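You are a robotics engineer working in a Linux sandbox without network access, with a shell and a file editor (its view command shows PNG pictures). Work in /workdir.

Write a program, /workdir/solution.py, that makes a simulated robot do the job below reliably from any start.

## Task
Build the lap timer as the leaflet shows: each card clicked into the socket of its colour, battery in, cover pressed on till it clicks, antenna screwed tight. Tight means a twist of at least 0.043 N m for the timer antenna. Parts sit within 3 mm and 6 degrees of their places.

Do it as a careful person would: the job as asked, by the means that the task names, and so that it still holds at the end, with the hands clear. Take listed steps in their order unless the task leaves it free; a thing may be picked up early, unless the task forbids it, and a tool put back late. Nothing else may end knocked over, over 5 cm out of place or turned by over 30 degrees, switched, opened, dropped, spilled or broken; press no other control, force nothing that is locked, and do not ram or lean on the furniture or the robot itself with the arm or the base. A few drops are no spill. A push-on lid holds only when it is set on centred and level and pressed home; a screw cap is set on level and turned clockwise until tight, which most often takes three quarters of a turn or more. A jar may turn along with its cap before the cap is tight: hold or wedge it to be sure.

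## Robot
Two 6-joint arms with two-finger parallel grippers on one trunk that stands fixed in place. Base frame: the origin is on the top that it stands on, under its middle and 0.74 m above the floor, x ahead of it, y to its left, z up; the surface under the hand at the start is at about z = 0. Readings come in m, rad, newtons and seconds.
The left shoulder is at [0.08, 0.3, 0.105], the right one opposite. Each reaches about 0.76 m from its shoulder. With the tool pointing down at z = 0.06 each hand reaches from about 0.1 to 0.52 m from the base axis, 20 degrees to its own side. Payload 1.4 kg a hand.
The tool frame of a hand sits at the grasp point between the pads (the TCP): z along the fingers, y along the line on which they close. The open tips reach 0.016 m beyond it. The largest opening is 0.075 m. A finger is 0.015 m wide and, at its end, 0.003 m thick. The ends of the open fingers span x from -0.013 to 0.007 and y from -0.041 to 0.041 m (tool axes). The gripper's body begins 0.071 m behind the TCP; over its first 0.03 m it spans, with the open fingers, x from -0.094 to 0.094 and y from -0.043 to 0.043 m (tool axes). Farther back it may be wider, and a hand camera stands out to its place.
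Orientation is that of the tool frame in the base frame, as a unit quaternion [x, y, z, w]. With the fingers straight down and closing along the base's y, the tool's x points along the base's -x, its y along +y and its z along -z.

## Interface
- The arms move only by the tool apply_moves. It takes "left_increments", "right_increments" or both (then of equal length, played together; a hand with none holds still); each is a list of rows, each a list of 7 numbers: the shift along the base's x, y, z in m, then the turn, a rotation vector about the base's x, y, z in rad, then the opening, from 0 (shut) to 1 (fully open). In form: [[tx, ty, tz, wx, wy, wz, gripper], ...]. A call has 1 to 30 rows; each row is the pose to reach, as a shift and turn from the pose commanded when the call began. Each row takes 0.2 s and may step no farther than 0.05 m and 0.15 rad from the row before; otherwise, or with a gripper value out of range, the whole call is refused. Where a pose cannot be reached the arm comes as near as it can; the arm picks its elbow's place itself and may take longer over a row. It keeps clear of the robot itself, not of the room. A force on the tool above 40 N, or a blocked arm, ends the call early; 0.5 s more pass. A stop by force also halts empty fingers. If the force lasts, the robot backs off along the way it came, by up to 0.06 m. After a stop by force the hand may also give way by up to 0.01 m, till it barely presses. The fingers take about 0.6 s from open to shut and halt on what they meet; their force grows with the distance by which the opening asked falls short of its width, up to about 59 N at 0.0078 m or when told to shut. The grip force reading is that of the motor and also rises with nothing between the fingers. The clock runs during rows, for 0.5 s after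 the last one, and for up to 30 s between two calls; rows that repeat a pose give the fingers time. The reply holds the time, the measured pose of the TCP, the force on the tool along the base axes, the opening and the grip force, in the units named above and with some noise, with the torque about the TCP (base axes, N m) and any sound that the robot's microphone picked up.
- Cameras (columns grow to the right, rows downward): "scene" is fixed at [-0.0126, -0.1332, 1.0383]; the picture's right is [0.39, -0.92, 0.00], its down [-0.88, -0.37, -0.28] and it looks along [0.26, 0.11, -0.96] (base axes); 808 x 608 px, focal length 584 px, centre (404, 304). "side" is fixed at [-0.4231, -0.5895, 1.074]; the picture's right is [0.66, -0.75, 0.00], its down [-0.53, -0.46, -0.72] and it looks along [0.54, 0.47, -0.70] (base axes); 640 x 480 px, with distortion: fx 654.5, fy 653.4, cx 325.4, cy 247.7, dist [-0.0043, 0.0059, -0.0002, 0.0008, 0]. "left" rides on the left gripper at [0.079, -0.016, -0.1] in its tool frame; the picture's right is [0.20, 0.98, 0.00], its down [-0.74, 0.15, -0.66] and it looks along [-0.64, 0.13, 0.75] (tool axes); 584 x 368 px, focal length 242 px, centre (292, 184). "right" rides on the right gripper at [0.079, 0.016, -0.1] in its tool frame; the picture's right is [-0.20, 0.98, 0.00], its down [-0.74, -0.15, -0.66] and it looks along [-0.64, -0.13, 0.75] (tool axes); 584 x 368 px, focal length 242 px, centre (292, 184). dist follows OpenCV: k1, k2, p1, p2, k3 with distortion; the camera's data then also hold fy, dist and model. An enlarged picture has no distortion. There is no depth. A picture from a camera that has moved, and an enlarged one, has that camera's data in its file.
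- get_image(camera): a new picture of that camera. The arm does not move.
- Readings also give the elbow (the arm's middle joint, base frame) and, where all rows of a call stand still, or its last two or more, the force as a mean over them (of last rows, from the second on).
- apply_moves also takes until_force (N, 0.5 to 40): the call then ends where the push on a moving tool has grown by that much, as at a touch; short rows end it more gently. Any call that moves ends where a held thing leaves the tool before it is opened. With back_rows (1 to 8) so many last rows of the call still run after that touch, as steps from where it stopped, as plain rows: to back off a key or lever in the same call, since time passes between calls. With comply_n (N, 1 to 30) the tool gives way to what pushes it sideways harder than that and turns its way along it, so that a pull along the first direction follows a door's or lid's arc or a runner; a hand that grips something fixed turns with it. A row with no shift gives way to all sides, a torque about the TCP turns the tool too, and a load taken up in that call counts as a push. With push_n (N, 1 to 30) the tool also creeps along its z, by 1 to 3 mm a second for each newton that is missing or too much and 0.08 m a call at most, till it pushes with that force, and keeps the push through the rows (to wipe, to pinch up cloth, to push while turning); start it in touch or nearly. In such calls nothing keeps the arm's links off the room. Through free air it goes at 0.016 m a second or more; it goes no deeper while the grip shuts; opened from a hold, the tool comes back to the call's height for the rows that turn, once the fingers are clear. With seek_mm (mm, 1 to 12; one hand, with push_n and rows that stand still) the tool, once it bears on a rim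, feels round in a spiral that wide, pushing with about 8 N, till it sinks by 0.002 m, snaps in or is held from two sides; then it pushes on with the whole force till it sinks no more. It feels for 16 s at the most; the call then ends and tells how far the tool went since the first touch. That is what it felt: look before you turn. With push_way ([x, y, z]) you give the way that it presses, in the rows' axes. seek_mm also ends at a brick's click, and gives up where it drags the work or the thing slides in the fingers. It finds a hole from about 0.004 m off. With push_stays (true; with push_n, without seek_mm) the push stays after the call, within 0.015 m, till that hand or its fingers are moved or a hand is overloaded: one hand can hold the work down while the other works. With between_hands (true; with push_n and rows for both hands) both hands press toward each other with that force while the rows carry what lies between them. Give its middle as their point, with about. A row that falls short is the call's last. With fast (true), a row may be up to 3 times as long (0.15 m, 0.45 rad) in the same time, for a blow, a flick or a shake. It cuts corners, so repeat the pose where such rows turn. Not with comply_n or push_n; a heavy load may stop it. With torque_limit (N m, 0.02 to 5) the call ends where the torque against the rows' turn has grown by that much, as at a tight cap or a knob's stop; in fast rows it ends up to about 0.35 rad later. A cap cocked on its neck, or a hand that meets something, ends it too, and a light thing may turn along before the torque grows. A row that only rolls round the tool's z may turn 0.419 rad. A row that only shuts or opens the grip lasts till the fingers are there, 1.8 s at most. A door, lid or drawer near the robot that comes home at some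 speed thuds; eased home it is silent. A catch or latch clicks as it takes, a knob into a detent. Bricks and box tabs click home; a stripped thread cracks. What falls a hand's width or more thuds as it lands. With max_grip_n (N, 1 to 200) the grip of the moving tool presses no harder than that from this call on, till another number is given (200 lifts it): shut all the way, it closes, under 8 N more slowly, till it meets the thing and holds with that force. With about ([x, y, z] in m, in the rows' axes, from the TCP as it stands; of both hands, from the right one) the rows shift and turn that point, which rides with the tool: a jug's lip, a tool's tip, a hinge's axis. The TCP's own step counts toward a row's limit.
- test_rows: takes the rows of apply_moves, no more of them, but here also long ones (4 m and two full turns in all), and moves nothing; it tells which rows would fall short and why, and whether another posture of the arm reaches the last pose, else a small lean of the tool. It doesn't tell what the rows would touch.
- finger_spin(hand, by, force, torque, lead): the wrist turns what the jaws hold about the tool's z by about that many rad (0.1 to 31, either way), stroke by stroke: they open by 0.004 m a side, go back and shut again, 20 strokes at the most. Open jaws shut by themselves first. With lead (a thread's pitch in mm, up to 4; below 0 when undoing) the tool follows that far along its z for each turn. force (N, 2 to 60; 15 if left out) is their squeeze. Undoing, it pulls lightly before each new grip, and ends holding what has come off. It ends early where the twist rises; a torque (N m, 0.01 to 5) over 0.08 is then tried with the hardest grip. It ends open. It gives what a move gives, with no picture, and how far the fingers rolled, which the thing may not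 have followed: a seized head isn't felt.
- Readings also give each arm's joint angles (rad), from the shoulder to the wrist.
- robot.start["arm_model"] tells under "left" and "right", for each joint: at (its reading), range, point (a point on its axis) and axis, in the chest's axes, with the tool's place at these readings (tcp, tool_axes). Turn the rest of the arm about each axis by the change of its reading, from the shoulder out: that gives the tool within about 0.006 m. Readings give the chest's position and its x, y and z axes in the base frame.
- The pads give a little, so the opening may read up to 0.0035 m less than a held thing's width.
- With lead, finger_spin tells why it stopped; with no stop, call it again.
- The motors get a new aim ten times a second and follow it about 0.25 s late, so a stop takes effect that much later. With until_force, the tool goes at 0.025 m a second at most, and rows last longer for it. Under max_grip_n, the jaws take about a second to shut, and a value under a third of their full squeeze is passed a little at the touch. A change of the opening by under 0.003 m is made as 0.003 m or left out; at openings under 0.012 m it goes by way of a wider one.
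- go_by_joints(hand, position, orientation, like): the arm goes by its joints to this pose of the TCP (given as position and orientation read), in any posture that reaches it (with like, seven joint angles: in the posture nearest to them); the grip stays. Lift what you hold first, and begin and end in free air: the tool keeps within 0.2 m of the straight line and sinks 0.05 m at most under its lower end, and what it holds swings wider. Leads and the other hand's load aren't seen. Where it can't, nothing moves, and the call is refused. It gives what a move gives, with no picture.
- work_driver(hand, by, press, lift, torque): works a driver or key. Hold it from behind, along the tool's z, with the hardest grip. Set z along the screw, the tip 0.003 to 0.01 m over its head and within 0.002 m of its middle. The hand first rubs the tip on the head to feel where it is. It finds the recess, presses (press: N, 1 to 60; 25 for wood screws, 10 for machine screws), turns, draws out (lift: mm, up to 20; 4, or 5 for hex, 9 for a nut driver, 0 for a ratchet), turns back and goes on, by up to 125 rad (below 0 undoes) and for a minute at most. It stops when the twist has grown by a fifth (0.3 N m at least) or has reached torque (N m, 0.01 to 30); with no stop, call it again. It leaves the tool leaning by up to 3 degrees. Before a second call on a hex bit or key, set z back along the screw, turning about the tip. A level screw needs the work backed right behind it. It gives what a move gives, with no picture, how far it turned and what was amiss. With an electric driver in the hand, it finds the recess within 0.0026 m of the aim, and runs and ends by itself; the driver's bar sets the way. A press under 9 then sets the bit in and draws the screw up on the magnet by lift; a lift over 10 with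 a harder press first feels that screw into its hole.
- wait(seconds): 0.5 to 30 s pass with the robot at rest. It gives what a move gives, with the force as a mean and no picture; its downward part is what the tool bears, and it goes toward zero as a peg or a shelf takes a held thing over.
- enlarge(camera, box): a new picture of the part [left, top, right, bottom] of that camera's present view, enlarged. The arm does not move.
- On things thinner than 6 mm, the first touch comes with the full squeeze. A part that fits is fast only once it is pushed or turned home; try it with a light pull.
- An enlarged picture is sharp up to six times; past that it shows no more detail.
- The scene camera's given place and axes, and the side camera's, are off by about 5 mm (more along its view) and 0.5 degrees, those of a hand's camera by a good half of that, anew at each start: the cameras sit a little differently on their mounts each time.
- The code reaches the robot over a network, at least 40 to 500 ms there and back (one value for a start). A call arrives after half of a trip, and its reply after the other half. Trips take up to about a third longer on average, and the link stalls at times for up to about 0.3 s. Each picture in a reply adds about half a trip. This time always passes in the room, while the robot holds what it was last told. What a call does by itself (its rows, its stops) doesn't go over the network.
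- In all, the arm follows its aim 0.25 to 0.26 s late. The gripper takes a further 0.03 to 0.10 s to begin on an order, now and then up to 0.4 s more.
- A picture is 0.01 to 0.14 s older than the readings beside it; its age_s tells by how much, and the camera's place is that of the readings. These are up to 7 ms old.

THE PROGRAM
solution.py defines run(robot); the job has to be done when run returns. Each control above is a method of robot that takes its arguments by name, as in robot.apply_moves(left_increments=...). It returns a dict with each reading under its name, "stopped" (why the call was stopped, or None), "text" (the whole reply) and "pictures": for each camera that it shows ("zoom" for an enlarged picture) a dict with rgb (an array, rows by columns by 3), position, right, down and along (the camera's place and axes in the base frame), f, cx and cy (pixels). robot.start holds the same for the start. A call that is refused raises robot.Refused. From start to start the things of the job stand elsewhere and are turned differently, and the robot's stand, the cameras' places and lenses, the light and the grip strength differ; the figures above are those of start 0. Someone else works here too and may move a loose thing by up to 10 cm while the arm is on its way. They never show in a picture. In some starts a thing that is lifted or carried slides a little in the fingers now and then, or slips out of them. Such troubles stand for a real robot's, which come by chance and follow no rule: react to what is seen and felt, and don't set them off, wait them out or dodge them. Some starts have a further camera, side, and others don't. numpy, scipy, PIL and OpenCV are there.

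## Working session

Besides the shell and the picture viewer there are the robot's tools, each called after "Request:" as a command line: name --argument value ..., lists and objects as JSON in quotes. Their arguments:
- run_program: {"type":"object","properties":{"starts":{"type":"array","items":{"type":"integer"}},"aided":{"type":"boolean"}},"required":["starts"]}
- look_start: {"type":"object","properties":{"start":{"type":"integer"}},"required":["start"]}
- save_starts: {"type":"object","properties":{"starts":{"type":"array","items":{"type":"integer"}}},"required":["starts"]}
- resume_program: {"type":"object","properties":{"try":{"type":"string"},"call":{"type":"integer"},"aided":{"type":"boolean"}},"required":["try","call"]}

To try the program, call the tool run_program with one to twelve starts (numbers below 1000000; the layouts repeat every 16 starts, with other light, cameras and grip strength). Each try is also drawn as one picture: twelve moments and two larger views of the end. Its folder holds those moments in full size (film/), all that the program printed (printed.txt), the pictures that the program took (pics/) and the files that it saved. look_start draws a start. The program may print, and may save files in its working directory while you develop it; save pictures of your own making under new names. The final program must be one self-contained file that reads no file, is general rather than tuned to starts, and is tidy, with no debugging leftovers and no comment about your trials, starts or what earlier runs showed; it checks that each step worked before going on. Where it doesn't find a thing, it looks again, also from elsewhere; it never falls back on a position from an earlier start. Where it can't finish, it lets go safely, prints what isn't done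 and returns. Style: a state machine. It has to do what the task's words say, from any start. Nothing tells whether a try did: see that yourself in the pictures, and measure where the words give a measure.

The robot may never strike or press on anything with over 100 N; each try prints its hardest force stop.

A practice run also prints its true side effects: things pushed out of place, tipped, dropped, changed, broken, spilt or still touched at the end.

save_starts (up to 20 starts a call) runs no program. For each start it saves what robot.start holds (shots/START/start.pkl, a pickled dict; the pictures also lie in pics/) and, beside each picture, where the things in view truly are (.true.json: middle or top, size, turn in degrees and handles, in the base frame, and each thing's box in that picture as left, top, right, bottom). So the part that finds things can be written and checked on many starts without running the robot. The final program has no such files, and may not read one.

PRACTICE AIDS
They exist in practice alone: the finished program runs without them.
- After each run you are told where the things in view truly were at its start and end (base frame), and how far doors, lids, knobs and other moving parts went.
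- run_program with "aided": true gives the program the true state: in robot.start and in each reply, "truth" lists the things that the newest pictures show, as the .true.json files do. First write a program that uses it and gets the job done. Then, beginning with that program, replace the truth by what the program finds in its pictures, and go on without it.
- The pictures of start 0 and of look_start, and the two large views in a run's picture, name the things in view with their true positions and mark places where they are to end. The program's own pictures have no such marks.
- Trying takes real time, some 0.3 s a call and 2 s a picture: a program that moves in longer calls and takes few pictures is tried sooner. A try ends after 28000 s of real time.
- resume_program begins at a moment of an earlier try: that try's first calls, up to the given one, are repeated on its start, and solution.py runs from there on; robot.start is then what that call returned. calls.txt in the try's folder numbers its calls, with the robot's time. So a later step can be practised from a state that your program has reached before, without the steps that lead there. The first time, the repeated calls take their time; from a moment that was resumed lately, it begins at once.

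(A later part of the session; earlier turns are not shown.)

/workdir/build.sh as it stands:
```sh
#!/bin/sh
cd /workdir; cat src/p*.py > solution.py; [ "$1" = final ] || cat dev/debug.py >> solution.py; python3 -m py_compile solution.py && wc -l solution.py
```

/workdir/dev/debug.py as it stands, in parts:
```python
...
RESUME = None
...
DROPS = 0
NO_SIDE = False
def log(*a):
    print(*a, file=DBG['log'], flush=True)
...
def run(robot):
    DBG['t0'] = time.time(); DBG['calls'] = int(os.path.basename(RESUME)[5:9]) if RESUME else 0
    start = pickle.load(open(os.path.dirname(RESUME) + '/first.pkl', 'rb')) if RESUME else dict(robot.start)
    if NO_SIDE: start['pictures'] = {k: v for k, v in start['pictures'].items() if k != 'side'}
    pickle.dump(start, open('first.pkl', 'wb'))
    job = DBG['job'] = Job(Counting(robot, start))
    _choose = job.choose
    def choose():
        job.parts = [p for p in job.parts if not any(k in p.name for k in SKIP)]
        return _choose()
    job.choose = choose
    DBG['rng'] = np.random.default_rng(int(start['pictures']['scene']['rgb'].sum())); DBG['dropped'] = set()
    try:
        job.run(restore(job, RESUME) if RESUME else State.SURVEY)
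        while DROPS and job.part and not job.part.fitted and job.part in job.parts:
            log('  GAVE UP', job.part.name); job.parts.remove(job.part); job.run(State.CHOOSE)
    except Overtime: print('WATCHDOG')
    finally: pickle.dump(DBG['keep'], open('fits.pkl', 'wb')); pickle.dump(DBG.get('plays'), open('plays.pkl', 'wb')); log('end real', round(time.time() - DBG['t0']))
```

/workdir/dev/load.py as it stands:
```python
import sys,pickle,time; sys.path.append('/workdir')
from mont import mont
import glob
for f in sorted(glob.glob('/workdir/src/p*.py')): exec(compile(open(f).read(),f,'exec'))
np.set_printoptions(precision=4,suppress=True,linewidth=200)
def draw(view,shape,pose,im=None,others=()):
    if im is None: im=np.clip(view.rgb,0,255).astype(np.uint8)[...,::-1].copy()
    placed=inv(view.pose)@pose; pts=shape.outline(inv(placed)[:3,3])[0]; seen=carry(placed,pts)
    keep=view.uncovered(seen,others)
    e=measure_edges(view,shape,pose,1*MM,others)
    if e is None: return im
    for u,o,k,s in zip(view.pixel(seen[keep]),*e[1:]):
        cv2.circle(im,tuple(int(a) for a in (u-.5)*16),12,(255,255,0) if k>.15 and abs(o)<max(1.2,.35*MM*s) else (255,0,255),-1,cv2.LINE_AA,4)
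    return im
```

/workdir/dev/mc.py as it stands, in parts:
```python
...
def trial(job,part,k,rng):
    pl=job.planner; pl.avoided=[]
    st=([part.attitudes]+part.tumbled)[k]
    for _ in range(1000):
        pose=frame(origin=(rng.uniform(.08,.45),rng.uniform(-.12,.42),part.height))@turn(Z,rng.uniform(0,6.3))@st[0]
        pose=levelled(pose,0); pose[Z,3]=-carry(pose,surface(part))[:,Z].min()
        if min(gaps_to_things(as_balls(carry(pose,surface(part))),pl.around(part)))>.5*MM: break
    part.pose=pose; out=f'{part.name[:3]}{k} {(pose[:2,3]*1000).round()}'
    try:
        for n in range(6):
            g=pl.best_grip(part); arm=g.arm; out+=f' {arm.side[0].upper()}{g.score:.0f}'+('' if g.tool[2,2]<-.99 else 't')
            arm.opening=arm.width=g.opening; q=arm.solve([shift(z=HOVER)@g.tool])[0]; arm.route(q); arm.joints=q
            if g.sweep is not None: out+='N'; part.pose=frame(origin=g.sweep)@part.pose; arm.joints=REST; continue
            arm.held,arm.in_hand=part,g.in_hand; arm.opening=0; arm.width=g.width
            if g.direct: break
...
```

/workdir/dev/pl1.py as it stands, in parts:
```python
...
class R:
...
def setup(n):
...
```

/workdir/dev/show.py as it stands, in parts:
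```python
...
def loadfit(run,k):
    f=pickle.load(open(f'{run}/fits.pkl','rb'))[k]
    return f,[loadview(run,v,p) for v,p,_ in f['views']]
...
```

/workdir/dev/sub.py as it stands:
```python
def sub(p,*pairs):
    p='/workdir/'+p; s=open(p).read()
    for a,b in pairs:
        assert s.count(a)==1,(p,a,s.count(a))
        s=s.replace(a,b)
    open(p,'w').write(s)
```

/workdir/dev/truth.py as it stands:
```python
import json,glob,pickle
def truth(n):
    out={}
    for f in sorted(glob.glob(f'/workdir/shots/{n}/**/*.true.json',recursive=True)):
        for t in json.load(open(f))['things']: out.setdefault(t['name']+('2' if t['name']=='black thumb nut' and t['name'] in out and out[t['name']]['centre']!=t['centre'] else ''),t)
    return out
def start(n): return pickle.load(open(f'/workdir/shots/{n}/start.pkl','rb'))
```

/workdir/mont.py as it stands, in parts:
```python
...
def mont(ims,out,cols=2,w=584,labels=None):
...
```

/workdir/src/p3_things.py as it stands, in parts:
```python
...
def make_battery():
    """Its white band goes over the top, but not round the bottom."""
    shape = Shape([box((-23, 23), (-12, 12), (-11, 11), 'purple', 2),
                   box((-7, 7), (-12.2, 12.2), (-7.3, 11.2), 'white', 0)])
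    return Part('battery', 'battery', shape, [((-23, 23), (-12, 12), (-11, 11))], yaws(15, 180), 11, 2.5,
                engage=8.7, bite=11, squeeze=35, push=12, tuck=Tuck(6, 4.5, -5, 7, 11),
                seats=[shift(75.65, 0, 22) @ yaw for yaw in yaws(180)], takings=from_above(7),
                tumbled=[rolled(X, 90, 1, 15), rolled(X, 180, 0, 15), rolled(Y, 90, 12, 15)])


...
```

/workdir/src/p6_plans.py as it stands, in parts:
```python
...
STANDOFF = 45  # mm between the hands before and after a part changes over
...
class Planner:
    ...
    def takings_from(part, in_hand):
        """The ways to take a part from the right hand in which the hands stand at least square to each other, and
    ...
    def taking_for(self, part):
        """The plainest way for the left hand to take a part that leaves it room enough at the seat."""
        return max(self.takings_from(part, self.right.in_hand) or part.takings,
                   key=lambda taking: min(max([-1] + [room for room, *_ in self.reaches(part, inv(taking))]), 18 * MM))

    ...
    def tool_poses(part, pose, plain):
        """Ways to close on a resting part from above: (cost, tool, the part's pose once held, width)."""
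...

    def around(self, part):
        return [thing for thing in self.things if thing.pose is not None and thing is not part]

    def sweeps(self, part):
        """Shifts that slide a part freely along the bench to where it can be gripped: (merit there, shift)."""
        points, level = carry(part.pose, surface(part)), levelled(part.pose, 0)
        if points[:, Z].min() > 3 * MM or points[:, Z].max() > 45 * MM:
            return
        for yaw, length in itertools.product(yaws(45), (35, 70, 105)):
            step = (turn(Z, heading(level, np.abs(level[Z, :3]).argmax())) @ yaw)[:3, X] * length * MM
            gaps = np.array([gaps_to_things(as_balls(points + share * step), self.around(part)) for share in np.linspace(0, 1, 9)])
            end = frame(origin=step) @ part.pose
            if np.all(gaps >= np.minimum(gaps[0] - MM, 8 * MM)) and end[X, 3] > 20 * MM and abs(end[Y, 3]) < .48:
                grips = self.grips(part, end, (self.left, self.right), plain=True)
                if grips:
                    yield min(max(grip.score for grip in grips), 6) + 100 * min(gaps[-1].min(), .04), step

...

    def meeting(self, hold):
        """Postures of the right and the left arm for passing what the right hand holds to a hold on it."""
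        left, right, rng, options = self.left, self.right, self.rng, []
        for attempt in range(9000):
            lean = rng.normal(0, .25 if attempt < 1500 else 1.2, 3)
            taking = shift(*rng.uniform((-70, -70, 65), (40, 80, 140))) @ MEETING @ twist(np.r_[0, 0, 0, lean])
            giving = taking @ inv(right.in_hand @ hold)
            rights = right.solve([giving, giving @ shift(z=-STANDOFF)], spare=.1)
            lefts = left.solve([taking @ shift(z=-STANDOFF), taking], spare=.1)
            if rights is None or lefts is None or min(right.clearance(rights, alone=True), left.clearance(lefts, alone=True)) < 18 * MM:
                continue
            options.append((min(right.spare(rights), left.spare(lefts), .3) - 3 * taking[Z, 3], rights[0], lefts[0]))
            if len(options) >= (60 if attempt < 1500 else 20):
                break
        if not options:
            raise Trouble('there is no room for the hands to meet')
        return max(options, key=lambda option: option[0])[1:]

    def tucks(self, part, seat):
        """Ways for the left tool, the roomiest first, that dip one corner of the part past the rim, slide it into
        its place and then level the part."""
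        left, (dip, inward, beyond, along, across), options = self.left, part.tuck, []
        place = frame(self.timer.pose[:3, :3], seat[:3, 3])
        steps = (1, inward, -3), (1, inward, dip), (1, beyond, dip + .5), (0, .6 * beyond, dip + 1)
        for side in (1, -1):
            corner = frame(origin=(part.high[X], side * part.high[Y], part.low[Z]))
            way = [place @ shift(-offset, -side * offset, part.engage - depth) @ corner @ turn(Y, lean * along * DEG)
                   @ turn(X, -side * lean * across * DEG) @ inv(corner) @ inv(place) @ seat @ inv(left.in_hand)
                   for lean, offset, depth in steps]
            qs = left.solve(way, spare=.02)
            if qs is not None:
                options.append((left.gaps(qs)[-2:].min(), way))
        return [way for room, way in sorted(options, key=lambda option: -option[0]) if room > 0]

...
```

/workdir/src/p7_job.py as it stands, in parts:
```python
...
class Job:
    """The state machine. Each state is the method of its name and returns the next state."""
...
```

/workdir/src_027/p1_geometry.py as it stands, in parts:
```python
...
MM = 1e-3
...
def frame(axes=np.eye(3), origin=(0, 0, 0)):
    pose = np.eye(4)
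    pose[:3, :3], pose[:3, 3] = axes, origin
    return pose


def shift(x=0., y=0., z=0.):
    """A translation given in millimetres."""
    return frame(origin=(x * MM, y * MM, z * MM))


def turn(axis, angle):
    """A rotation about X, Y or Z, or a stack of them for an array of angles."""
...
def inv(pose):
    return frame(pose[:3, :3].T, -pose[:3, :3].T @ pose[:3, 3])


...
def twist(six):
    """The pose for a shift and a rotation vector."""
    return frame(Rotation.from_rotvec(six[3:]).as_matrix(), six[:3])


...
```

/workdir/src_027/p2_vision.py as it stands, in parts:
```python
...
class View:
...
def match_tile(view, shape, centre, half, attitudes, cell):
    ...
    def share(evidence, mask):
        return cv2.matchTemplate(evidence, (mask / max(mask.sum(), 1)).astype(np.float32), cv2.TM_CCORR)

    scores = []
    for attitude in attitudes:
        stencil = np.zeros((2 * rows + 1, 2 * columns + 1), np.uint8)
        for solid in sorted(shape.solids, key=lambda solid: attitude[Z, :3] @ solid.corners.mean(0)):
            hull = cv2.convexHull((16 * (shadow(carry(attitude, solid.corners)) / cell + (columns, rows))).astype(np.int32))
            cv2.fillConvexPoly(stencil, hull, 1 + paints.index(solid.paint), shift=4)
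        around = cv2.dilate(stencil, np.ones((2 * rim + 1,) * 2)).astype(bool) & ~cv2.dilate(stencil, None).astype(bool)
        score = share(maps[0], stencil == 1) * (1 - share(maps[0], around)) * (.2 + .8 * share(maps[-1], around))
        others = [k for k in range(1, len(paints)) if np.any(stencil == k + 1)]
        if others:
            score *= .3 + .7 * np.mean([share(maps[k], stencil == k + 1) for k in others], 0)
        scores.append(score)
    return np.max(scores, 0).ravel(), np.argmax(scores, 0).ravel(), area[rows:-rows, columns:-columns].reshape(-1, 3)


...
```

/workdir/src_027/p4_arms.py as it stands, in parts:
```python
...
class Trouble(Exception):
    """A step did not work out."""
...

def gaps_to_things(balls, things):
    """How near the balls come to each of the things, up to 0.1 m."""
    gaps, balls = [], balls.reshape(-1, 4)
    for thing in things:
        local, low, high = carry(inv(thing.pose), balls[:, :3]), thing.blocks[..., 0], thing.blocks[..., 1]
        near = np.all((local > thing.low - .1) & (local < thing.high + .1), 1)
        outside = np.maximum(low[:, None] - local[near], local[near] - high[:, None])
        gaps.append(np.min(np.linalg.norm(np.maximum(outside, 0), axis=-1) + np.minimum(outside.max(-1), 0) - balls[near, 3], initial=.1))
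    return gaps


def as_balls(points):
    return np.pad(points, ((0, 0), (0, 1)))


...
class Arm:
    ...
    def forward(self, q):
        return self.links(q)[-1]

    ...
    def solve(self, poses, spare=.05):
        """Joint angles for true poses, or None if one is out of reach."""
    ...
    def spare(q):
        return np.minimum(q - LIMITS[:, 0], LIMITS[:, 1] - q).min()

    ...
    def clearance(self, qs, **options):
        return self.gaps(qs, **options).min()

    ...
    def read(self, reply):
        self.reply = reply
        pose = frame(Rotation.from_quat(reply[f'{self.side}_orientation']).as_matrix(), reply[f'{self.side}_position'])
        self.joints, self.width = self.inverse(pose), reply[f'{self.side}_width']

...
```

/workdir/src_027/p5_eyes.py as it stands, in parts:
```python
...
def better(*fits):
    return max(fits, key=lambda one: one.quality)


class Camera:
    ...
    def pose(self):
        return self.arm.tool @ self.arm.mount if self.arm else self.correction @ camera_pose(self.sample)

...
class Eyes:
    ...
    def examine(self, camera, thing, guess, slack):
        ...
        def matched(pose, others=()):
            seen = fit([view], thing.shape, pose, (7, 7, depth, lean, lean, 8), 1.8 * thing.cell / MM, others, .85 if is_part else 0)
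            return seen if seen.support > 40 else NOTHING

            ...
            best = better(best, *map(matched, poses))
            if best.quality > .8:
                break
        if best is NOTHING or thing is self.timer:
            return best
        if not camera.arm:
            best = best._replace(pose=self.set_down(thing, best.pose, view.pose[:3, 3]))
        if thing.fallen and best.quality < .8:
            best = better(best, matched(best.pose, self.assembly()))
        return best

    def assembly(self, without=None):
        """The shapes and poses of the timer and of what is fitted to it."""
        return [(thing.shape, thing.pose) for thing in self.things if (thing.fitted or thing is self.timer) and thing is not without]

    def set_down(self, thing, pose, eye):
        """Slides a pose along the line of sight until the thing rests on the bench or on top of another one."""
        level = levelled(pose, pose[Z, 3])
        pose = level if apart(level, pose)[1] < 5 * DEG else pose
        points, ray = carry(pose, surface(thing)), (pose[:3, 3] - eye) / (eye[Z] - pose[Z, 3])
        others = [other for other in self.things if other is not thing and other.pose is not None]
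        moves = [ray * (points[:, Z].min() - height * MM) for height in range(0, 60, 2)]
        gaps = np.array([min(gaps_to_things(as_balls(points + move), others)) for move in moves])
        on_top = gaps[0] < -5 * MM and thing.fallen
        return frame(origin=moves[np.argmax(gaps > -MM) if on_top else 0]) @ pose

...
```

```bash
cd /workdir/dev; cat > meet.py <<'EOF'
from pl1 import *
def meeting2(self, hold, N=6000, sig=.3):
    left, right, rng, options = self.left, self.right, self.rng, []
    passing = inv(right.in_hand @ hold)
    across = frame(Rotation.align_vectors([(0, 1, 0)], [passing[:3, Z] - (0, 0, 1)])[0].as_matrix())
    for attempt in range(N):
        place = shift(*rng.uniform((230, -45, 65), (340, 105, 140 + attempt / 30)))
        taking = place @ twist(np.r_[0, 0, 0, rng.normal(0, sig, 3)]) @ turn(Y, rng.uniform(-np.pi, np.pi)) @ across
        giving = taking @ passing
        lefts = left.solve([taking @ shift(z=-STANDOFF), taking], spare=.1)
        rights = None if lefts is None else right.solve([giving, giving @ shift(z=-STANDOFF)], spare=.1)
        if rights is None or min(right.clearance(rights, alone=True), left.clearance(lefts, alone=True)) < 18 * MM:
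            continue
        options.append((min(right.spare(rights), left.spare(lefts), .3) - 3 * taking[Z, 3], rights[0], lefts[0]))
        if len(options) == 60:
            break
    if not options: return None
    b=max(options, key=lambda option: option[0]); return b[1],b[2],len(options),attempt
def desc(job,a,b):
    L,Rr=job.arms; t=L.forward(b); r=Rr.forward(a)
    return f'z{t[Z,3]*1000:.0f} L{t[:3,Z].round(1)} R{r[:3,Z].round(1)} sp {L.spare(b):.2f} {Rr.spare(a):.2f}'
for n in map(int,sys.argv[1:]):
    job=setup(n); pl=job.planner; L,Rr=job.arms
    for idx,k in ((0,0),(7,1),(5,1),(5,2),(6,1),(6,2)):
        part=job.parts[idx]; pose=shift(z=part.height/MM)@([part.attitudes]+part.tumbled)[k][0]
        c=[(cost+np.random.rand()*.6,inv(tool)@base) for cost,tool,base,w in pl.tool_poses(part,pose,False) if pl.takings_from(part,inv(tool)@base)]
        Rr.held,Rr.in_hand=part,min(c,key=lambda x:x[0])[1]; Rr.opening=0; Rr.width=.03
        hold=pl.taking_for(part); t0=time.time(); r=meeting2(pl,hold); out=f'{n} {part.name[:3]}{k} '+(desc(job,*r[:2])+str(r[2:]) if r else 'NONE')+' %.1fs'%(time.time()-t0)
        if idx==0: out+='\n    old '+desc(job,*pl.meeting(hold))
        print(out,flush=True)
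EOF
export OMP_NUM_THREADS=1; (timeout 500 python3 meet.py 0 1 2 3 > /tmp/a.txt 2>&1 &  timeout 500 python3 meet.py 4 5 6 7 > /tmp/b.txt 2>&1; wait); cat /tmp/a.txt /tmp/b.txt
```

```text
0 red0 z106 L[ 0.7 -0.3 -0.6] R[-0.1  0.8 -0.6] sp 0.44 0.44(60, 1284) 0.5s
    old z85 L[ 0.9 -0.4 -0.3] R[ 0.1  0.7 -0.7] sp 0.38 0.81
0 ant1 z121 L[ 0.4 -0.7 -0.5] R[-0.   0.6 -0.8] sp 0.47 0.55(60, 1375) 0.5s
0 bat1 z111 L[ 0.6 -0.2 -0.7] R[-0.4  0.8 -0.5] sp 0.63 0.52(60, 4808) 0.8s
0 bat2 z177 L[-0. -1. -0.] R[0. 1. 0.] sp 0.24 0.37(60, 5182) 1.1s
0 cov1 z100 L[ 0.5 -0.7 -0.5] R[-0.1  0.5 -0.8] sp 0.33 0.59(60, 5951) 1.1s
0 cov2 z160 L[ 0.1 -1.   0. ] R[-0.1  1.  -0. ] sp 0.26 0.21(60, 5788) 1.1s
1 red0 z93 L[ 0.5 -0.7 -0.6] R[-0.2  0.5 -0.8] sp 0.38 0.51(60, 1233) 0.5s
    old z88 L[ 0.7 -0.5 -0.5] R[-0.3  0.5 -0.8] sp 0.40 0.53
1 ant1 z121 L[ 0.4 -0.7 -0.5] R[-0.   0.6 -0.8] sp 0.47 0.55(60, 1596) 0.7s
1 bat1 z107 L[ 0.7 -0.3 -0.6] R[-0.1  0.8 -0.6] sp 0.52 0.56(60, 5289) 1.0s
1 bat2 z165 L[-0. -1. -0.] R[0. 1. 0.] sp 0.21 0.35(60, 4753) 0.9s
1 cov1 z99 L[ 0.5 -0.7 -0.5] R[-0.1  0.5 -0.8] sp 0.33 0.59(56, 5999) 1.3s
1 cov2 z157 L[ 0. -1. -0.] R[-0.  1.  0.] sp 0.14 0.28(48, 5999) 1.2s
2 red0 z95 L[ 0.5 -0.6 -0.7] R[ 0.1  0.8 -0.6] sp 0.60 0.44(60, 948) 0.6s
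    old z90 L[ 0.9 -0.2 -0.4] R[-0.1  0.8 -0.6] sp 0.36 0.76
2 ant1 z103 L[ 0.3 -0.8 -0.4] R[ 0.8  0.5 -0.4] sp 0.61 0.63(60, 1039) 1.0s
2 bat1 z117 L[ 0.7 -0.4 -0.6] R[-0.1  0.8 -0.6] sp 0.44 0.42(51, 5999) 1.1s
2 bat2 z181 L[ 0.1 -1.  -0. ] R[-0.1  1.   0. ] sp 0.22 0.38(60, 5503) 1.4s
2 cov1 z122 L[-0.1 -0.4 -0.9] R[-0.   0.9 -0.4] sp 0.45 0.37(60, 2072) 0.7s
2 cov2 z160 L[ 0.1 -1.  -0.1] R[-0.1  1.   0.1] sp 0.28 0.46(60, 4106) 1.1s
3 red0 z116 L[ 0.7 -0.6 -0.5] R[ 0.2  0.7 -0.7] sp 0.37 0.27(60, 2600) 1.0s
    old z98 L[ 0.9 -0.2 -0.4] R[-0.2  0.6 -0.8] sp 0.47 0.59
3 ant1 z117 L[ 0.9 -0.3 -0.3] R[ 0.1  0.8 -0.6] sp 0.30 0.80(60, 2969) 1.4s
3 bat1 z127 L[ 0.6 -0.4 -0.7] R[-0.2  0.7 -0.6] sp 0.29 0.46(36, 5999) 1.1s
3 bat2 z183 L[ 0.1 -1.  -0. ] R[-0.1  1.   0. ] sp 0.17 0.37(60, 5779) 1.4s
3 cov1 z113 L[-0.  -0.8 -0.6] R[ 0.2  0.6 -0.8] sp 0.71 0.33(60, 1832) 0.7s
3 cov2 z201 L[ 0.2 -1.  -0.1] R[-0.2  1.   0.1] sp 0.34 0.44(60, 4986) 1.4s
4 red0 z106 L[ 0.7 -0.3 -0.6] R[-0.1  0.8 -0.6] sp 0.44 0.44(60, 1483) 0.7s
    old z86 L[ 0.9 -0.2 -0.5] R[-0.2  0.7 -0.7] sp 0.60 0.69
4 ant1 z116 L[-0.1 -0.7 -0.7] R[ 0.4  0.6 -0.7] sp 0.80 0.36(60, 556) 0.6s
4 bat1 z114 L[ 0.6 -0.2 -0.7] R[-0.4  0.8 -0.5] sp 0.64 0.52(60, 4821) 1.2s
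4 bat2 z159 L[-0.1 -1.   0. ] R[ 0.1  1.  -0. ] sp 0.22 0.30(60, 5123) 1.5s
4 cov1 z102 L[ 0.5 -0.7 -0.5] R[-0.1  0.5 -0.8] sp 0.33 0.59(60, 5727) 1.5s
4 cov2 z145 L[ 0.1 -1.  -0. ] R[-0.1  1.   0. ] sp 0.21 0.31(60, 4404) 1.4s
5 red0 z93 L[ 0.5 -0.7 -0.6] R[-0.2  0.5 -0.8] sp 0.38 0.51(60, 1154) 0.8s
    old z94 L[ 0.8 -0.2 -0.6] R[-0.3  0.7 -0.6] sp 0.42 0.67
5 ant1 z122 L[ 0.4 -0.7 -0.5] R[-0.   0.6 -0.8] sp 0.47 0.55(60, 1474) 1.1s
5 bat1 z107 L[ 0.7 -0.3 -0.6] R[-0.1  0.8 -0.6] sp 0.52 0.56(60, 5407) 1.7s
5 bat2 z177 L[ 0.1 -1.   0.1] R[-0.1  1.  -0.1] sp 0.29 0.38(60, 5254) 1.7s
5 cov1 z124 L[-0.1 -0.4 -0.9] R[-0.   0.9 -0.4] sp 0.44 0.37(60, 2166) 1.3s
5 cov2 z160 L[-0.1 -1.  -0. ] R[0.1 1.  0. ] sp 0.29 0.34(60, 3829) 1.0s
6 red0 z106 L[ 0.7 -0.3 -0.6] R[-0.1  0.8 -0.6] sp 0.44 0.44(60, 1195) 0.5s
    old z91 L[ 0.9 -0.1 -0.4] R[-0.2  0.9 -0.5] sp 0.41 0.64
6 ant1 z92 L[ 0.1 -0.8 -0.5] R[ 0.3  0.5 -0.8] sp 0.70 0.80(60, 464) 0.4s
6 bat1 z104 L[ 0.5 -0.6 -0.6] R[-0.1  0.6 -0.8] sp 0.36 0.43(60, 3920) 0.8s
6 bat2 z161 L[-0. -1. -0.] R[0. 1. 0.] sp 0.22 0.44(60, 4869) 1.0s
6 cov1 z128 L[-0.  -0.5 -0.8] R[ 0.2  0.8 -0.5] sp 0.45 0.30(60, 1861) 0.7s
6 cov2 z149 L[ 0. -1.  0.] R[-0.  1. -0.] sp 0.25 0.39(60, 4068) 0.9s
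7 red0 z116 L[ 0.7 -0.6 -0.5] R[ 0.2  0.7 -0.7] sp 0.37 0.42(60, 2044) 1.1s
    old z118 L[ 0.6 -0.6 -0.5] R[-0.1  0.6 -0.8] sp 0.37 0.60
7 ant1 z124 L[ 0.9 -0.3 -0.3] R[ 0.1  0.8 -0.6] sp 0.32 0.80(60, 3139) 1.7s
7 bat1 z131 L[ 0.6 -0.4 -0.7] R[-0.2  0.7 -0.6] sp 0.29 0.46(36, 5999) 1.2s
7 bat2 z184 L[ 0. -1.  0.] R[-0.  1. -0.] sp 0.24 0.45(60, 5847) 1.3s
7 cov1 z115 L[-0.1 -0.8 -0.6] R[ 0.2  0.6 -0.8] sp 0.70 0.37(60, 1807) 0.6s
7 cov2 z191 L[-0. -1.  0.] R[ 0.  1. -0.] sp 0.23 0.48(60, 5618) 1.3s
```

```bash
cd /workdir; cat > /tmp/e3.py <<'EOF'
exec(open('dev/sub.py').read())
s=open('src/p6_plans.py').read()
a=s.index("    def meeting(self, hold):"); b=s.index("    def tucks(self")
s=s[:a]+'''    def meeting(self, hold):
        """Postures of the right and the left arm for passing what the right hand holds to a hold on it. The hands
        lean toward each other about alike, and stay low."""
        left, right, rng, options = self.left, self.right, self.rng, []
        passing = inv(right.in_hand @ hold)
        alike = frame(Rotation.align_vectors([(0, 1, 0)], [passing[:3, Z] - (0, 0, 1)])[0].as_matrix())
        for attempt in range(9000):
            place = shift(*rng.uniform((230, -45, 65), (340, 105, 115 + attempt / 45)))
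            taking = place @ twist(np.r_[0, 0, 0, rng.normal(0, .3, 3)]) @ turn(Y, rng.uniform(-np.pi, np.pi)) @ alike
            lefts = left.solve([taking @ shift(z=-STANDOFF), taking], spare=.1)
            rights = right.solve([taking @ passing, taking @ passing @ shift(z=-STANDOFF)], spare=.1)
            if rights is None or lefts is None or min(right.clearance(rights, alone=True), left.clearance(lefts, alone=True)) < 18 * MM:
                continue
            options.append((min(right.spare(rights), left.spare(lefts), .3) - 3 * taking[Z, 3], rights[0], lefts[0]))
            if len(options) == 60:
                break
        if not options:
            raise Trouble('there is no room for the hands to meet')
        return max(options, key=lambda option: option[0])[1:]

'''+s[b:]
import re
s=re.sub(r"MEETING = .*\n","",s)
open('src/p6_plans.py','w').write(s)
EOF
python3 /tmp/e3.py; ./build.sh; cd dev; export OMP_NUM_THREADS=1; (timeout 560 python3 mc.py 5 '[1,2,3]' 0 1 2 3 4 5 8 9 10 11 12 13 14 15 > /tmp/a.txt 2>&1 &  timeout 560 python3 mc.py 6 '[0,1,2]' 0 1 2 3 4 5 6 7 8 9 10 11 12 13 14 15 > /tmp/b.txt 2>&1; wait); cat /tmp/a.txt /tmp/b.txt | cut -c1-130
```

```text
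2014 solution.py
0 bat1 [290. 341.] L6 R9 meet 1.3s z106 dir[ 0.5 -0.6 -0.6] arms 97 3s
0 bat2 [196. 305.] L5 R9 meet 2.3s z148 dir[ 0.2 -1.   0. ] arms 127 5s
0 bat3 [172. 119.] R10t meet 1.0s z112 dir[-0.1 -0.8 -0.5] arms 98 2s
1 bat1 [287. 345.] L6 R9 meet 1.2s z103 dir[ 0.1 -0.7 -0.7] arms 97 3s
1 bat2 [291. 302.] L6t R9 meet 2.3s z175 dir[ 0.1 -1.   0.1] arms 127 4s
1 bat3 [345. -40.] R10 meet 1.2s z108 dir[-0.2 -0.6 -0.8] arms 103 2s
2 bat1 [132.  84.] R8t meet 2.3s z100 dir[ 0.2 -0.7 -0.7] arms 123 3s
2 bat2 [350. 384.] L6 R9 meet 2.6s z160 dir[ 0.2 -1.  -0. ] arms 127 4s
2 bat3 [237.  23.] R10 meet 0.6s z93 dir[ 0.5 -0.6 -0.6] arms 94 1s
3 bat1 [232.  14.] R9 meet 3.4s z165 dir[ 0.4 -0.2 -0.9] arms 97 4s
3 bat2 [443. -78.] R8t meet 4.1s z202 dir[-0. -1.  0.] arms 127 5s
3 bat3 [299. 178.] R9t meet 3.1s z128 dir[-0.3 -0.7 -0.7] arms 101 4s
4 bat1 [  85. -107.] R8t meet 2.6s z87 dir[-0.3 -0.8 -0.5] arms 123 4s
4 bat2 [345. 369.] L6 R9 meet 2.5s z143 dir[ 0.2 -1.   0. ] arms 127 6s
4 bat3 [401. 387.] L6 R10 meet 1.7s z126 dir[-0.3 -0.6 -0.7] arms 103 4s
5 bat1 [395. 260.] L-0N L6 R9 meet 1.8s z103 dir[ 0.1 -0.7 -0.7] arms 97 10s
5 bat2 [450. 301.] L-1tN L6t R9 meet 3.0s z171 dir[-0. -1. -0.] arms 127 11s
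5 bat3 [109.  57.] R9t meet 3.3s z108 dir[-0.1 -0.6 -0.8] arms 112 5s
8 bat1 [393.  -2.] R6 R9 meet 1.8s z106 dir[ 0.5 -0.6 -0.6] arms 97 4s
8 bat2 [136.  53.] R9 meet 2.5s z176 dir[-0. -1. -0.] arms 127 3s
8 bat3 [424. 107.] R9t meet 3.9s z105 dir[ 0.1 -0.5 -0.9] arms 108 5s
9 bat1 [220. 391.] L6 R9 meet 1.6s z103 dir[ 0.1 -0.7 -0.7] arms 97 4s
9 bat2 [316. 399.] L6 R9 meet 2.3s z176 dir[ 0.1 -1.   0.1] arms 127 5s
9 bat3 [123.  -6.] R10 meet 0.6s z106 dir[ 0.2 -0.6 -0.8] arms 94 1s
10 bat1 [ 234. -116.] R9 meet 2.1s z106 dir[ 0.5 -0.6 -0.6] arms 97 3s
10 bat2 [144. 355.] L4t R9 meet 3.4s z166 dir[-0. -1. -0.] arms 127 8s
10 bat3 [240. -90.] R10 meet 1.4s z109 dir[-0.2 -0.6 -0.8] arms 103 2s
11 bat1 [385. -16.] L5t R9 meet 2.1s z103 dir[ 0.1 -0.7 -0.7] arms 97 5s
11 bat2 [ 261. -102.] R6 R9 meet 3.4s z174 dir[-0. -1. -0.] arms 127 6s
11 bat3 [399. 346.] L6 R10 meet 1.3s z107 dir[ 0.2 -0.6 -0.8] arms 94 5s
12 bat1 [146. 394.] L5 R9 meet 2.0s z103 dir[ 0.1 -0.7 -0.7] arms 97 5s
12 bat2 [166. -13.] R9 meet 3.4s z137 dir[ 0.1 -1.  -0. ] arms 127 6s
12 bat3 [248. 389.] L6 R10 meet 1.4s z105 dir[-0.4 -0.5 -0.8] arms 94 4s
13 bat1 [221.  23.] R8t meet 2.5s z141 dir[ 0.2 -0.7 -0.7] arms 122 3s
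13 bat2 [230. -35.] R9 meet 3.4s z132 dir[ 0. -1. -0.] arms 127 5s
13 bat3 [112. 154.] R9t meet 1.2s z120 dir[-0.3 -0.5 -0.8] arms 96 2s
14 bat1 [230. 302.] L6 R9 meet 3.6s z103 dir[ 0.1 -0.7 -0.7] arms 97 7s
14 bat2 [359. -34.] R9 meet 4.3s z170 dir[ 0. -1. -0.] arms 127 6s
14 bat3 [104. 158.] R9t meet 4.0s z123 dir[-0.1 -0.7 -0.7] arms 108 5s
15 bat1 [324. -68.] R8t meet 4.4s z114 dir[ 0.7 -0.3 -0.7] arms 123 5s
15 bat2 [428. 272.] L6t R9 meet 2.7s z215 dir[ 0.  -1.  -0.1] arms 127 4s
15 bat3 [443.  62.] R9t meet 0.9s z107 dir[-0.2 -0.7 -0.7] arms 96 1s
0 cov0 [ 159. -117.] L10t 1s
0 cov1 [406. 284.] L5t R9 meet 1.6s z106 dir[ 0.3 -0.6 -0.7] arms 115 4s
0 cov2 [ 419. -102.] R9 meet 2.0s z126 dir[ 0.1 -1.  -0. ] arms 115 6s
1 cov0 [373. 354.] L10 2s
1 cov1 [297. 367.] L6 R9 meet 1.5s z102 dir[-0.2 -0.8 -0.6] arms 115 7s
1 cov2 [136. -98.] R9 meet 2.7s z138 dir[ 0.1 -1.  -0. ] arms 115 8s
2 cov0 [196. 408.] L10 2s
2 cov1 [218. -50.] R9 meet 1.8s z117 dir[-0.1 -0.7 -0.7] arms 115 6s
2 cov2 [188.  43.] R9 meet 3.9s z162 dir[ 0.1 -1.  -0.1] arms 115 8s
3 cov0 [197. -25.] L10 1s
3 cov1 [359.  58.] R9 meet 1.1s z116 dir[-0.2 -0.6 -0.8] arms 115 2s
3 cov2 [379.  56.] R9t meet 2.7s z176 dir[ 0.3 -1.   0. ] arms 115 5s
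4 cov0 [ 166. -116.] L10 1s
4 cov1 [172. 359.] L6 R9 meet 2.9s z106 dir[ 0.3 -0.6 -0.7] arms 115 8s
4 cov2 [ 377. -115.] R9 meet 3.4s z124 dir[ 0.1 -1.  -0. ] arms 115 7s
5 cov0 [259. -79.] L10t 0s
5 cov1 [247. -46.] R9 meet 1.5s z117 dir[-0.1 -0.7 -0.7] arms 115 4s
5 cov2 [299. 388.] L6 R9 meet 2.2s z152 dir[ 0. -1.  0.] arms 115 13s
6 cov0 [241. -68.] L10 1s
6 cov1 [203. 253.] R8t !!there is no room for the hands to meet 4s
6 cov2 [277. 392.] L6 R9 meet 2.4s z158 dir[ 0. -1. -0.] arms 115 9s
7 cov0 [168.  24.] L10 1s
7 cov1 [206.  -1.] R9 meet 1.8s z116 dir[-0.2 -0.6 -0.8] arms 115 5s
7 cov2 [263.  43.] R9 meet 5.2s z178 dir[ 0.1 -1.   0.1] arms 115 9s
8 cov0 [236. 412.] L10 1s
8 cov1 [306. 309.] L6 R9 meet 1.7s z106 dir[ 0.3 -0.6 -0.7] arms 115 7s
8 cov2 [124.  61.] R9 meet 2.9s z173 dir[-0.1 -1.  -0.2] arms 115 7s
9 cov0 [253. 322.] L6 2s
9 cov1 [357. 391.] L6 R9 meet 2.6s z106 dir[ 0.3 -0.6 -0.7] arms 115 7s
9 cov2 [ 259. -110.] R9 meet 2.0s z174 dir[-0.1 -1.  -0. ] arms 115 6s
10 cov0 [  95. -112.] L10 5s
10 cov1 [ 244. -102.] R9 meet 1.5s z119 dir[-0.1 -0.8 -0.5] arms 115 4s
10 cov2 [413. 339.] L5t R9 meet 2.2s z145 dir[ 0.1 -1.  -0. ] arms 115 11s
11 cov0 [345. 315.] L10 5s
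11 cov1 [ 98. 129.] L6 R9 meet 2.7s z102 dir[-0.2 -0.8 -0.6] arms 115 14s
11 cov2 [202. 413.] L6 R9 meet 3.5s z134 dir[ 0.1 -1.   0. ] arms 115 14s
12 cov0 [138.  47.] L10t 1s
12 cov1 [163. 163.] R8t meet 2.1s z210 dir[-0.2 -0.9 -0.5] arms 101 5s
12 cov2 [226. -70.] R9 meet 1.9s z162 dir[ 0. -1. -0.] arms 115 5s
13 cov0 [130.  -8.] L10 1s
13 cov1 [250. 285.] L6 R9 meet 1.4s z116 dir[-0.1 -0.7 -0.7] arms 115 10s
13 cov2 [169. -75.] R9 meet 3.0s z119 dir[-0. -1. -0.] arms 115 7s
14 cov0 [109. -65.] L10 3s
14 cov1 [405.  16.] R8t meet 3.2s z210 dir[-0.2 -0.9 -0.5] arms 101 6s
14 cov2 [208.  69.] R9 meet 2.5s z171 dir[ 0. -1.  0.] arms 115 6s
15 cov0 [197.  97.] L10 1s
15 cov1 [180.  73.] R9t meet 0.9s z117 dir[-0.2 -0.6 -0.8] arms 109 2s
15 cov2 [197.  25.] R9 meet 4.2s z136 dir[ 0.1 -1.   0. ] arms 115 12s
```

```bash
cd /workdir/dev; cat > ex.py <<'EOF'
__name__='x'; exec(open('/workdir/dev/show.py').read())
from pl1 import R, start
class Cam:
    def __init__(s,v): s.v=v; s.arm=True if v.pose[Z,3]<.6 else None
    def look(s,p=None): return s.v
def examine(run,k,fallen=True):
    run=glob.glob('/workdir/runs/*'+run)[-1]; f,vs=loadfit(run,k); r=R(); r.start=start(0); job=Job(r)
    t=[t for t in job.things if t.name==f['name']][0]; t.fallen=fallen; job.timer.pose=shift(2000)
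    t0=time.time(); s=job.eyes.examine(Cam(vs[0]),t,f['guess'],13*MM)
    print(k,f['views'][0][0],f['name'],'hand' if Cam(vs[0]).arm else 'fixed','old q %.2f'%f['result'][1],'new q %.2f n %d'%s[1:],None if s.pose is None else (s.pose[Z,:3].round(2),(s.pose[:3,3]*1000).round()),'%.1fs'%(time.time()-t0),flush=True)
    return vs[0],t,s
if len(sys.argv)>2:
    ims=[]
    for k in sys.argv[2:]:
        v,t,s=examine(sys.argv[1],int(k))
        if s.pose is not None: ims.append(draw(v,t.shape,s.pose))
    mont(ims[:9],'/workdir/pics/a.png',3,480)
EOF
export OMP_NUM_THREADS=1; grep -n "fit#.*battery" ../runs/026_start39/log.txt | awk '{print $2,$3,$6}' | tr '\n' ';' | cut -c1-1500; echo; grep -n "fit#.*battery" ../runs/026_start47/log.txt | awk '{print $2,$3,$6}' | tr '\n' ';' | cut -c1-900; echo;  python3 ex.py 026_start39 209 214 216 221 226 231 236 246 256
```

```text
fit#12 [14] 0.76;fit#121 [131] 0.83;fit#122 [132] 0.72;fit#123 [134] 0.42;fit#124 [135] 0.26;fit#125 [136] 0.14;fit#126 [137] 0.12;fit#127 [138] 0.12;fit#128 [140] 0.46;fit#129 [141] 0.25;fit#130 [142] 0.46;fit#131 [143] 0.11;fit#132 [144] 0.11;fit#133 [146] 0.45;fit#134 [147] 0.26;fit#135 [148] 0.14;fit#136 [149] 0.12;fit#137 [150] 0.12;fit#138 [152] 0.47;fit#139 [153] 0.24;fit#140 [154] 0.46;fit#141 [155] 0.11;fit#142 [156] 0.10;fit#143 [158] 0.50;fit#144 [158] 0.50;fit#145 [159] 0.14;fit#146 [159] 0.14;fit#147 [160] 0.06;fit#148 [160] 0.10;fit#149 [161] 0.16;fit#150 [161] 0.02;fit#151 [162] 0.15;fit#152 [162] 0.08;fit#153 [165] 0.70;fit#154 [165] 0.66;fit#155 [166] 0.27;fit#156 [166] 0.27;fit#157 [167] 0.10;fit#158 [167] 0.10;fit#159 [168] 0.30;fit#160 [168] 0.28;fit#161 [169] 0.67;fit#162 [169] 0.10;fit#163 [170] 0.48;fit#164 [170] 0.44;fit#165 [172] 0.62;fit#166 [173] 0.24;fit#167 [174] 0.14;fit#168 [175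] 0.14;fit#169 [176] 0.12;fit#170 [177] 0.41;fit#171 [177] 0.67;fit#172 [178] 0.47;fit#173 [179] 0.54;fit#174 [180] 0.67;fit#175 [180] 0.67;fit#176 [181] 0.60;fit#177 [182] 0.50;fit#180 [183, q;fit#181 [185] 0.56;fit#184 [186, q;fit#185 [188] 0.73;fit#186 [189] 0.67;fit#187 [189] 0.67;fit#188 [190] 0.64;fit#189 [191] 0.60;fit#192 [192, q;fit#195 [194, q;fit#198 [196, q;fit#201 [198, q;fit#202 [200] 0.58;fit#205 [201, q;fit#208 [203, q;

fit#12 [14] 0.83;fit#58 [65] 0.90;fit#139 [144] 0.86;fit#140 [145] 0.91;fit#141 [147] 0.75;fit#142 [148] 0.50;fit#143 [148] 0.50;fit#144 [149] 0.50;fit#145 [150] 0.51;fit#148 [151, q;fit#151 [153, q;fit#154 [155, q;fit#157 [157, q;

209 207 cover fixed old q 0.68 new q 1.00 n 300 (array([0.01, 0.  , 1.  ]), array([228.,  81.,  18.])) 9.4s
214 212 cover hand old q 1.00 new q 1.00 n 195 (array([-0.,  0.,  1.]), array([229.,  79.,  19.])) 0.2s
216 215 cover fixed old q 0.44 new q 0.84 n 182 (array([ 0., -0., -1.]), array([201.,  69.,  19.])) 5.7s
221 221 cover fixed old q 0.35 new q 0.69 n 150 (array([-0., -0., -1.]), array([201.,  69.,  18.])) 7.1s
226 227 cover fixed old q 0.36 new q 0.80 n 173 (array([-0.,  0., -1.]), array([202.,  68.,  18.])) 6.1s
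231 233 cover fixed old q 0.39 new q 0.77 n 166 (array([ 0.,  0., -1.]), array([201.,  69.,  18.])) 7.4s
236 239 cover hand old q 0.35 new q 0.83 n 120 (array([-0.  , -0.01, -1.  ]), array([201.,  68.,  19.])) 7.9s
246 246 cover hand old q 0.31 new q 0.94 n 130 (array([-0.02,  0.01, -1.  ]), array([202.,  68.,  18.])) 7.1s
256 254 cover hand old q 0.35 new q 0.70 n 76 (array([ 0.04, -0.01, -1.  ]), array([199.,  70.,  16.])) 9.4s
```

```bash
cd /workdir/dev; export OMP_NUM_THREADS=1; python3 ex.py 026_start47 12 140 141 142 144 145; python3 ex.py 026_start39 12 121 123 128 143 153 163 174 186
```

```text
12 14 battery fixed old q 0.83 new q 0.76 n 119 (array([ 0., -0.,  1.]), array([356.,  31.,  11.])) 6.1s
140 145 battery hand old q 0.91 new q 0.96 n 81 (array([-0.  , -0.02,  1.  ]), array([261.,  29.,  49.])) 0.1s
141 147 battery fixed old q 0.75 new q 0.87 n 115 (array([ 0.,  1., -0.]), array([286., 139.,  12.])) 1.4s
142 148 battery hand old q 0.50 new q 0.85 n 111 (array([-0.01,  1.  , -0.  ]), array([286., 136.,  11.])) 2.0s
144 149 battery hand old q 0.50 new q 0.91 n 73 (array([0.01, 1.  , 0.  ]), array([286., 138.,  50.])) 1.4s
145 150 battery hand old q 0.51 new q 0.80 n 64 (array([-0.01,  0.99, -0.1 ]), array([246., 219.,  71.])) 3.0s
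12 14 battery fixed old q 0.76 new q 0.81 n 150 (array([0., 0., 1.]), array([105.,  -7.,  11.])) 0.8s
121 131 battery hand old q 0.83 new q 0.81 n 121 (array([ 0.05, -0.  ,  1.  ]), array([105.,  -9.,  10.])) 0.7s
123 134 battery fixed old q 0.42 new q 0.84 n 163 (array([0.16, 0.97, 0.19]), array([274., 129.,  17.])) 2.2s
128 140 battery fixed old q 0.46 new q 0.45 n 76 (array([0., 0., 1.]), array([275., 128.,  11.])) 4.3s
143 158 battery hand old q 0.50 new q 0.82 n 77 (array([0., 1., 0.]), array([276., 127.,   8.])) 1.9s
153 165 battery hand old q 0.70 new q 0.77 n 129 (array([-0.03,  1.  , -0.01]), array([275., 127.,  11.])) 4.5s
163 170 battery hand old q 0.48 new q 0.75 n 102 (array([-0.01,  1.  ,  0.  ]), array([277., 128.,  11.])) 4.3s
174 180 battery hand old q 0.67 new q 0.86 n 133 (array([0., 1., 0.]), array([253.,  -7.,  12.])) 1.3s
186 189 battery hand old q 0.67 new q 0.85 n 131 (array([0.  , 1.  , 0.01]), array([207.,  -5.,  12.])) 1.3s
```

View /workdir/pics/a.png

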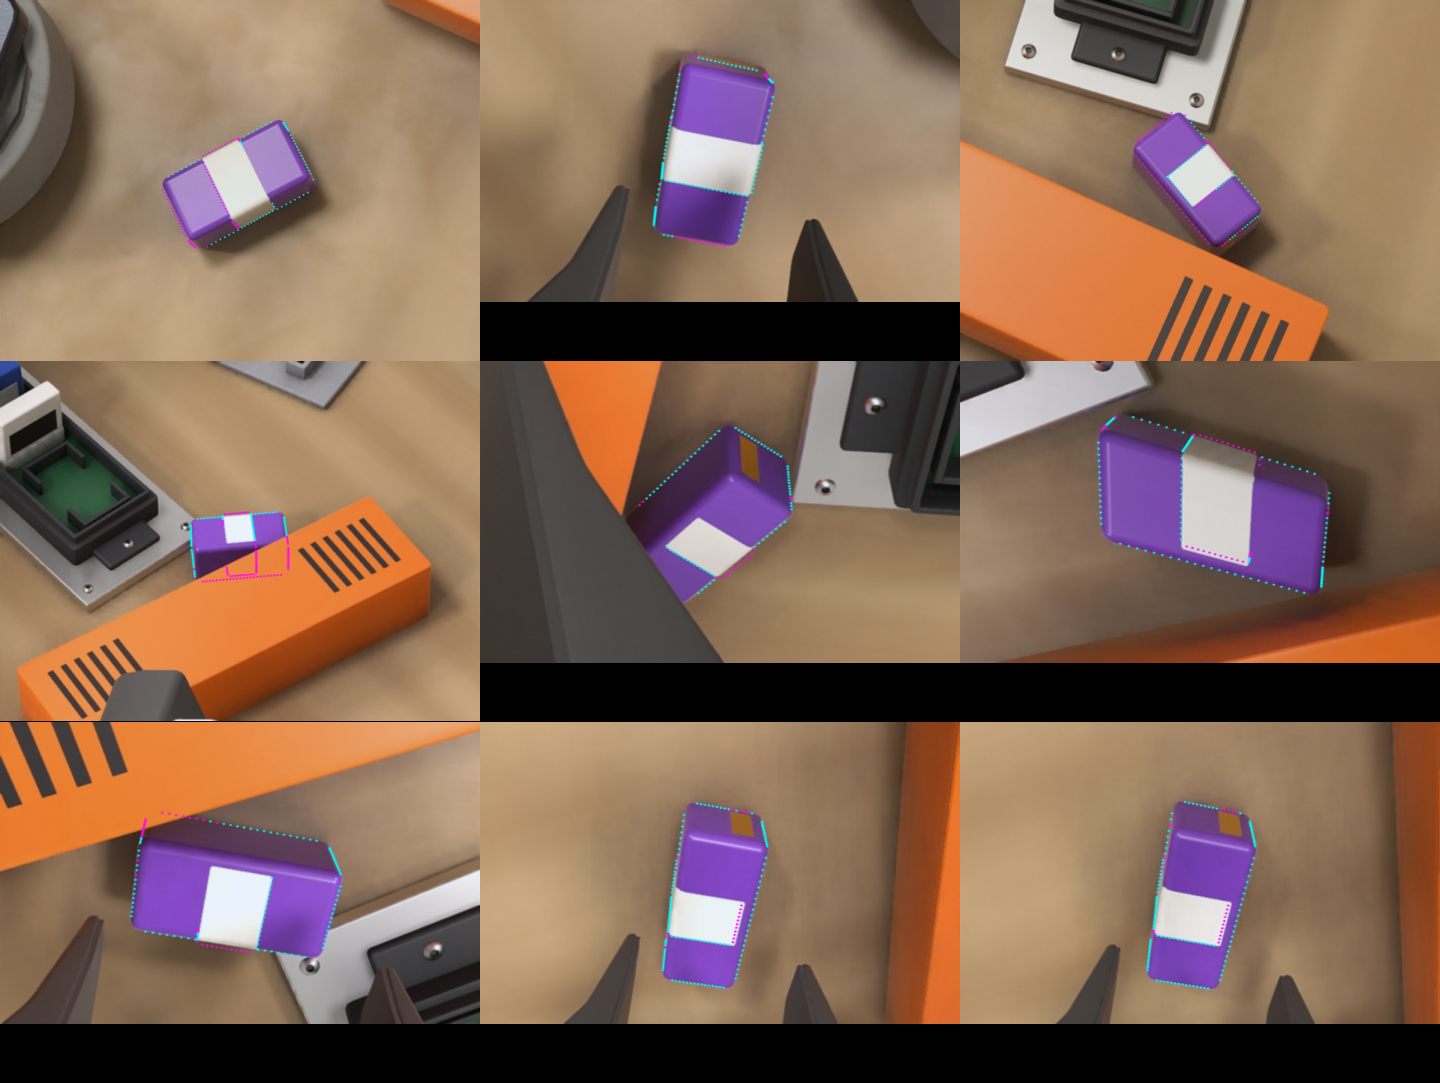

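```bash
cd /workdir; cat > /tmp/e4.py <<'EOF'
exec(open('dev/sub.py').read())
sub('src/p3_things.py',("(-7.3, 11.2)","(-8.2, 11.2)"))
sub('src/p5_eyes.py',
("""            best = better(best, matched(best.pose, self.assembly()))
""","""            best = better(best, matched(best.pose, [(other.shape, other.pose) for other in around(thing, self.things) if other.shape]))
"""),
("""        partly hidden by the timer.\"\"\"""","""        partly hidden by other things.\"\"\""""),
("""        others = [other for other in self.things if other is not thing and other.pose is not None]
""",""),
("gaps_to_things(as_balls(points + move), others)","gaps_to_things(as_balls(points + move), around(thing, self.things))"))
sub('src/p4_arms.py',
("""def gaps_to_things(balls, things):""","""def around(thing, things):
    \"\"\"The other things whose places are known.\"\"\"
    return [other for other in things if other is not thing and other.pose is not None]


def gaps_to_things(balls, things):"""))
s=open('src/p6_plans.py').read()
s=s.replace("""    def around(self, part):
        return [thing for thing in self.things if thing.pose is not None and thing is not part]

""","").replace("self.around(part)","around(part, self.things)")
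open('src/p6_plans.py','w').write(s)
sub('src/p2_vision.py',("        around = cv2.dilate","        outside = cv2.dilate"),("share(maps[0], around)","share(maps[0], outside)"),("share(maps[-1], around)","share(maps[-1], outside)"))
EOF
python3 /tmp/e4.py; sed -i 's/pl.around(part)/around(part,job.things)/' dev/mc.py; ./build.sh; cd dev; export OMP_NUM_THREADS=1; python3 ex.py 026_start39 12 123 163 174 186; python3 - <<'EOF'
import pickle
print([n for n in range(56) if 'side' not in pickle.load(open(f'/workdir/shots/{n}/start.pkl','rb'))['pictures']])
EOF
timeout 400 python3 pl1.py 3 5
```

```text
2015 solution.py
12 14 battery fixed old q 0.76 new q 0.87 n 163 (array([0., 0., 1.]), array([105.,  -6.,  11.])) 0.4s
123 134 battery fixed old q 0.42 new q 0.78 n 152 (array([0.09, 0.97, 0.21]), array([275., 129.,  16.])) 8.2s
163 170 battery hand old q 0.48 new q 0.73 n 100 (array([-0.01,  1.  ,  0.  ]), array([277., 128.,  11.])) 8.2s
174 180 battery hand old q 0.67 new q 0.92 n 145 (array([0., 1., 0.]), array([253.,  -7.,  12.])) 2.5s
186 189 battery hand old q 0.67 new q 0.92 n 143 (array([0., 1., 0.]), array([207.,  -5.,  12.])) 2.5s
[]
3 [0.24 0.3 ] [50, 50]  |red L6 R10 h0/19 |yel L6 R10 h1/30 |gre L0t R10 h1/29 |blu L-0tN[ 0.104 -0.016  0.   ] L6 R10 h1/34 |whi L6 R10 h0/25 |bat L10 |cov L10 |ant L10 NOLOOK 39s
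5 [0.2  0.15] [50, 50]  |red L6 R10 h0/33 |yel L5 R10 h0/55 |gre L6 R10 h0/77 |blu L6 R10 h0/101 |whi R10 h0/125 |bat R5t L10 |cov L10t |ant L10 NOLOOK 22s
```

```bash
cd /workdir; python3 - <<'EOF'
exec(open('dev/sub.py').read())
sub('dev/debug.py',("NO_SIDE = False","NO_SIDE = .5"),
("    if NO_SIDE: start['pictures'] = {k: v for k, v in start['pictures'].items() if k != 'side'}","    if not RESUME and int(start['pictures']['scene']['rgb'].sum()) % 100 < 100 * NO_SIDE: start['pictures'] = {k: v for k, v in start['pictures'].items() if k != 'side'}; print('NO SIDE'); log('NO SIDE')"))
import pickle
print([n for n in range(56) if int(pickle.load(open(f'/workdir/shots/{n}/start.pkl','rb'))['pictures']['scene']['rgb'].sum())%100<50])
EOF
./build.sh; grep -n "^DROPS\|^RESUME\|^SKIP\|^LIMIT\|^STOP" solution.py
```

```text
[3, 5, 10, 11, 18, 19, 20, 21, 23, 24, 27, 29, 31, 35, 36, 37, 38, 39, 40, 43, 48, 50, 51, 52, 54, 55]
2015 solution.py
598:LIMITS = np.array([(-2.583, 3.019), (-1.536, 2.059), (.035, 3.054), (-1.536, 1.536), (.035, 3.107), (-2.059, 2.059)])
1892:SKIP = ()
1893:LIMIT = 4200
1894:RESUME = None
1895:STOP = None
1896:DROPS = 0
```

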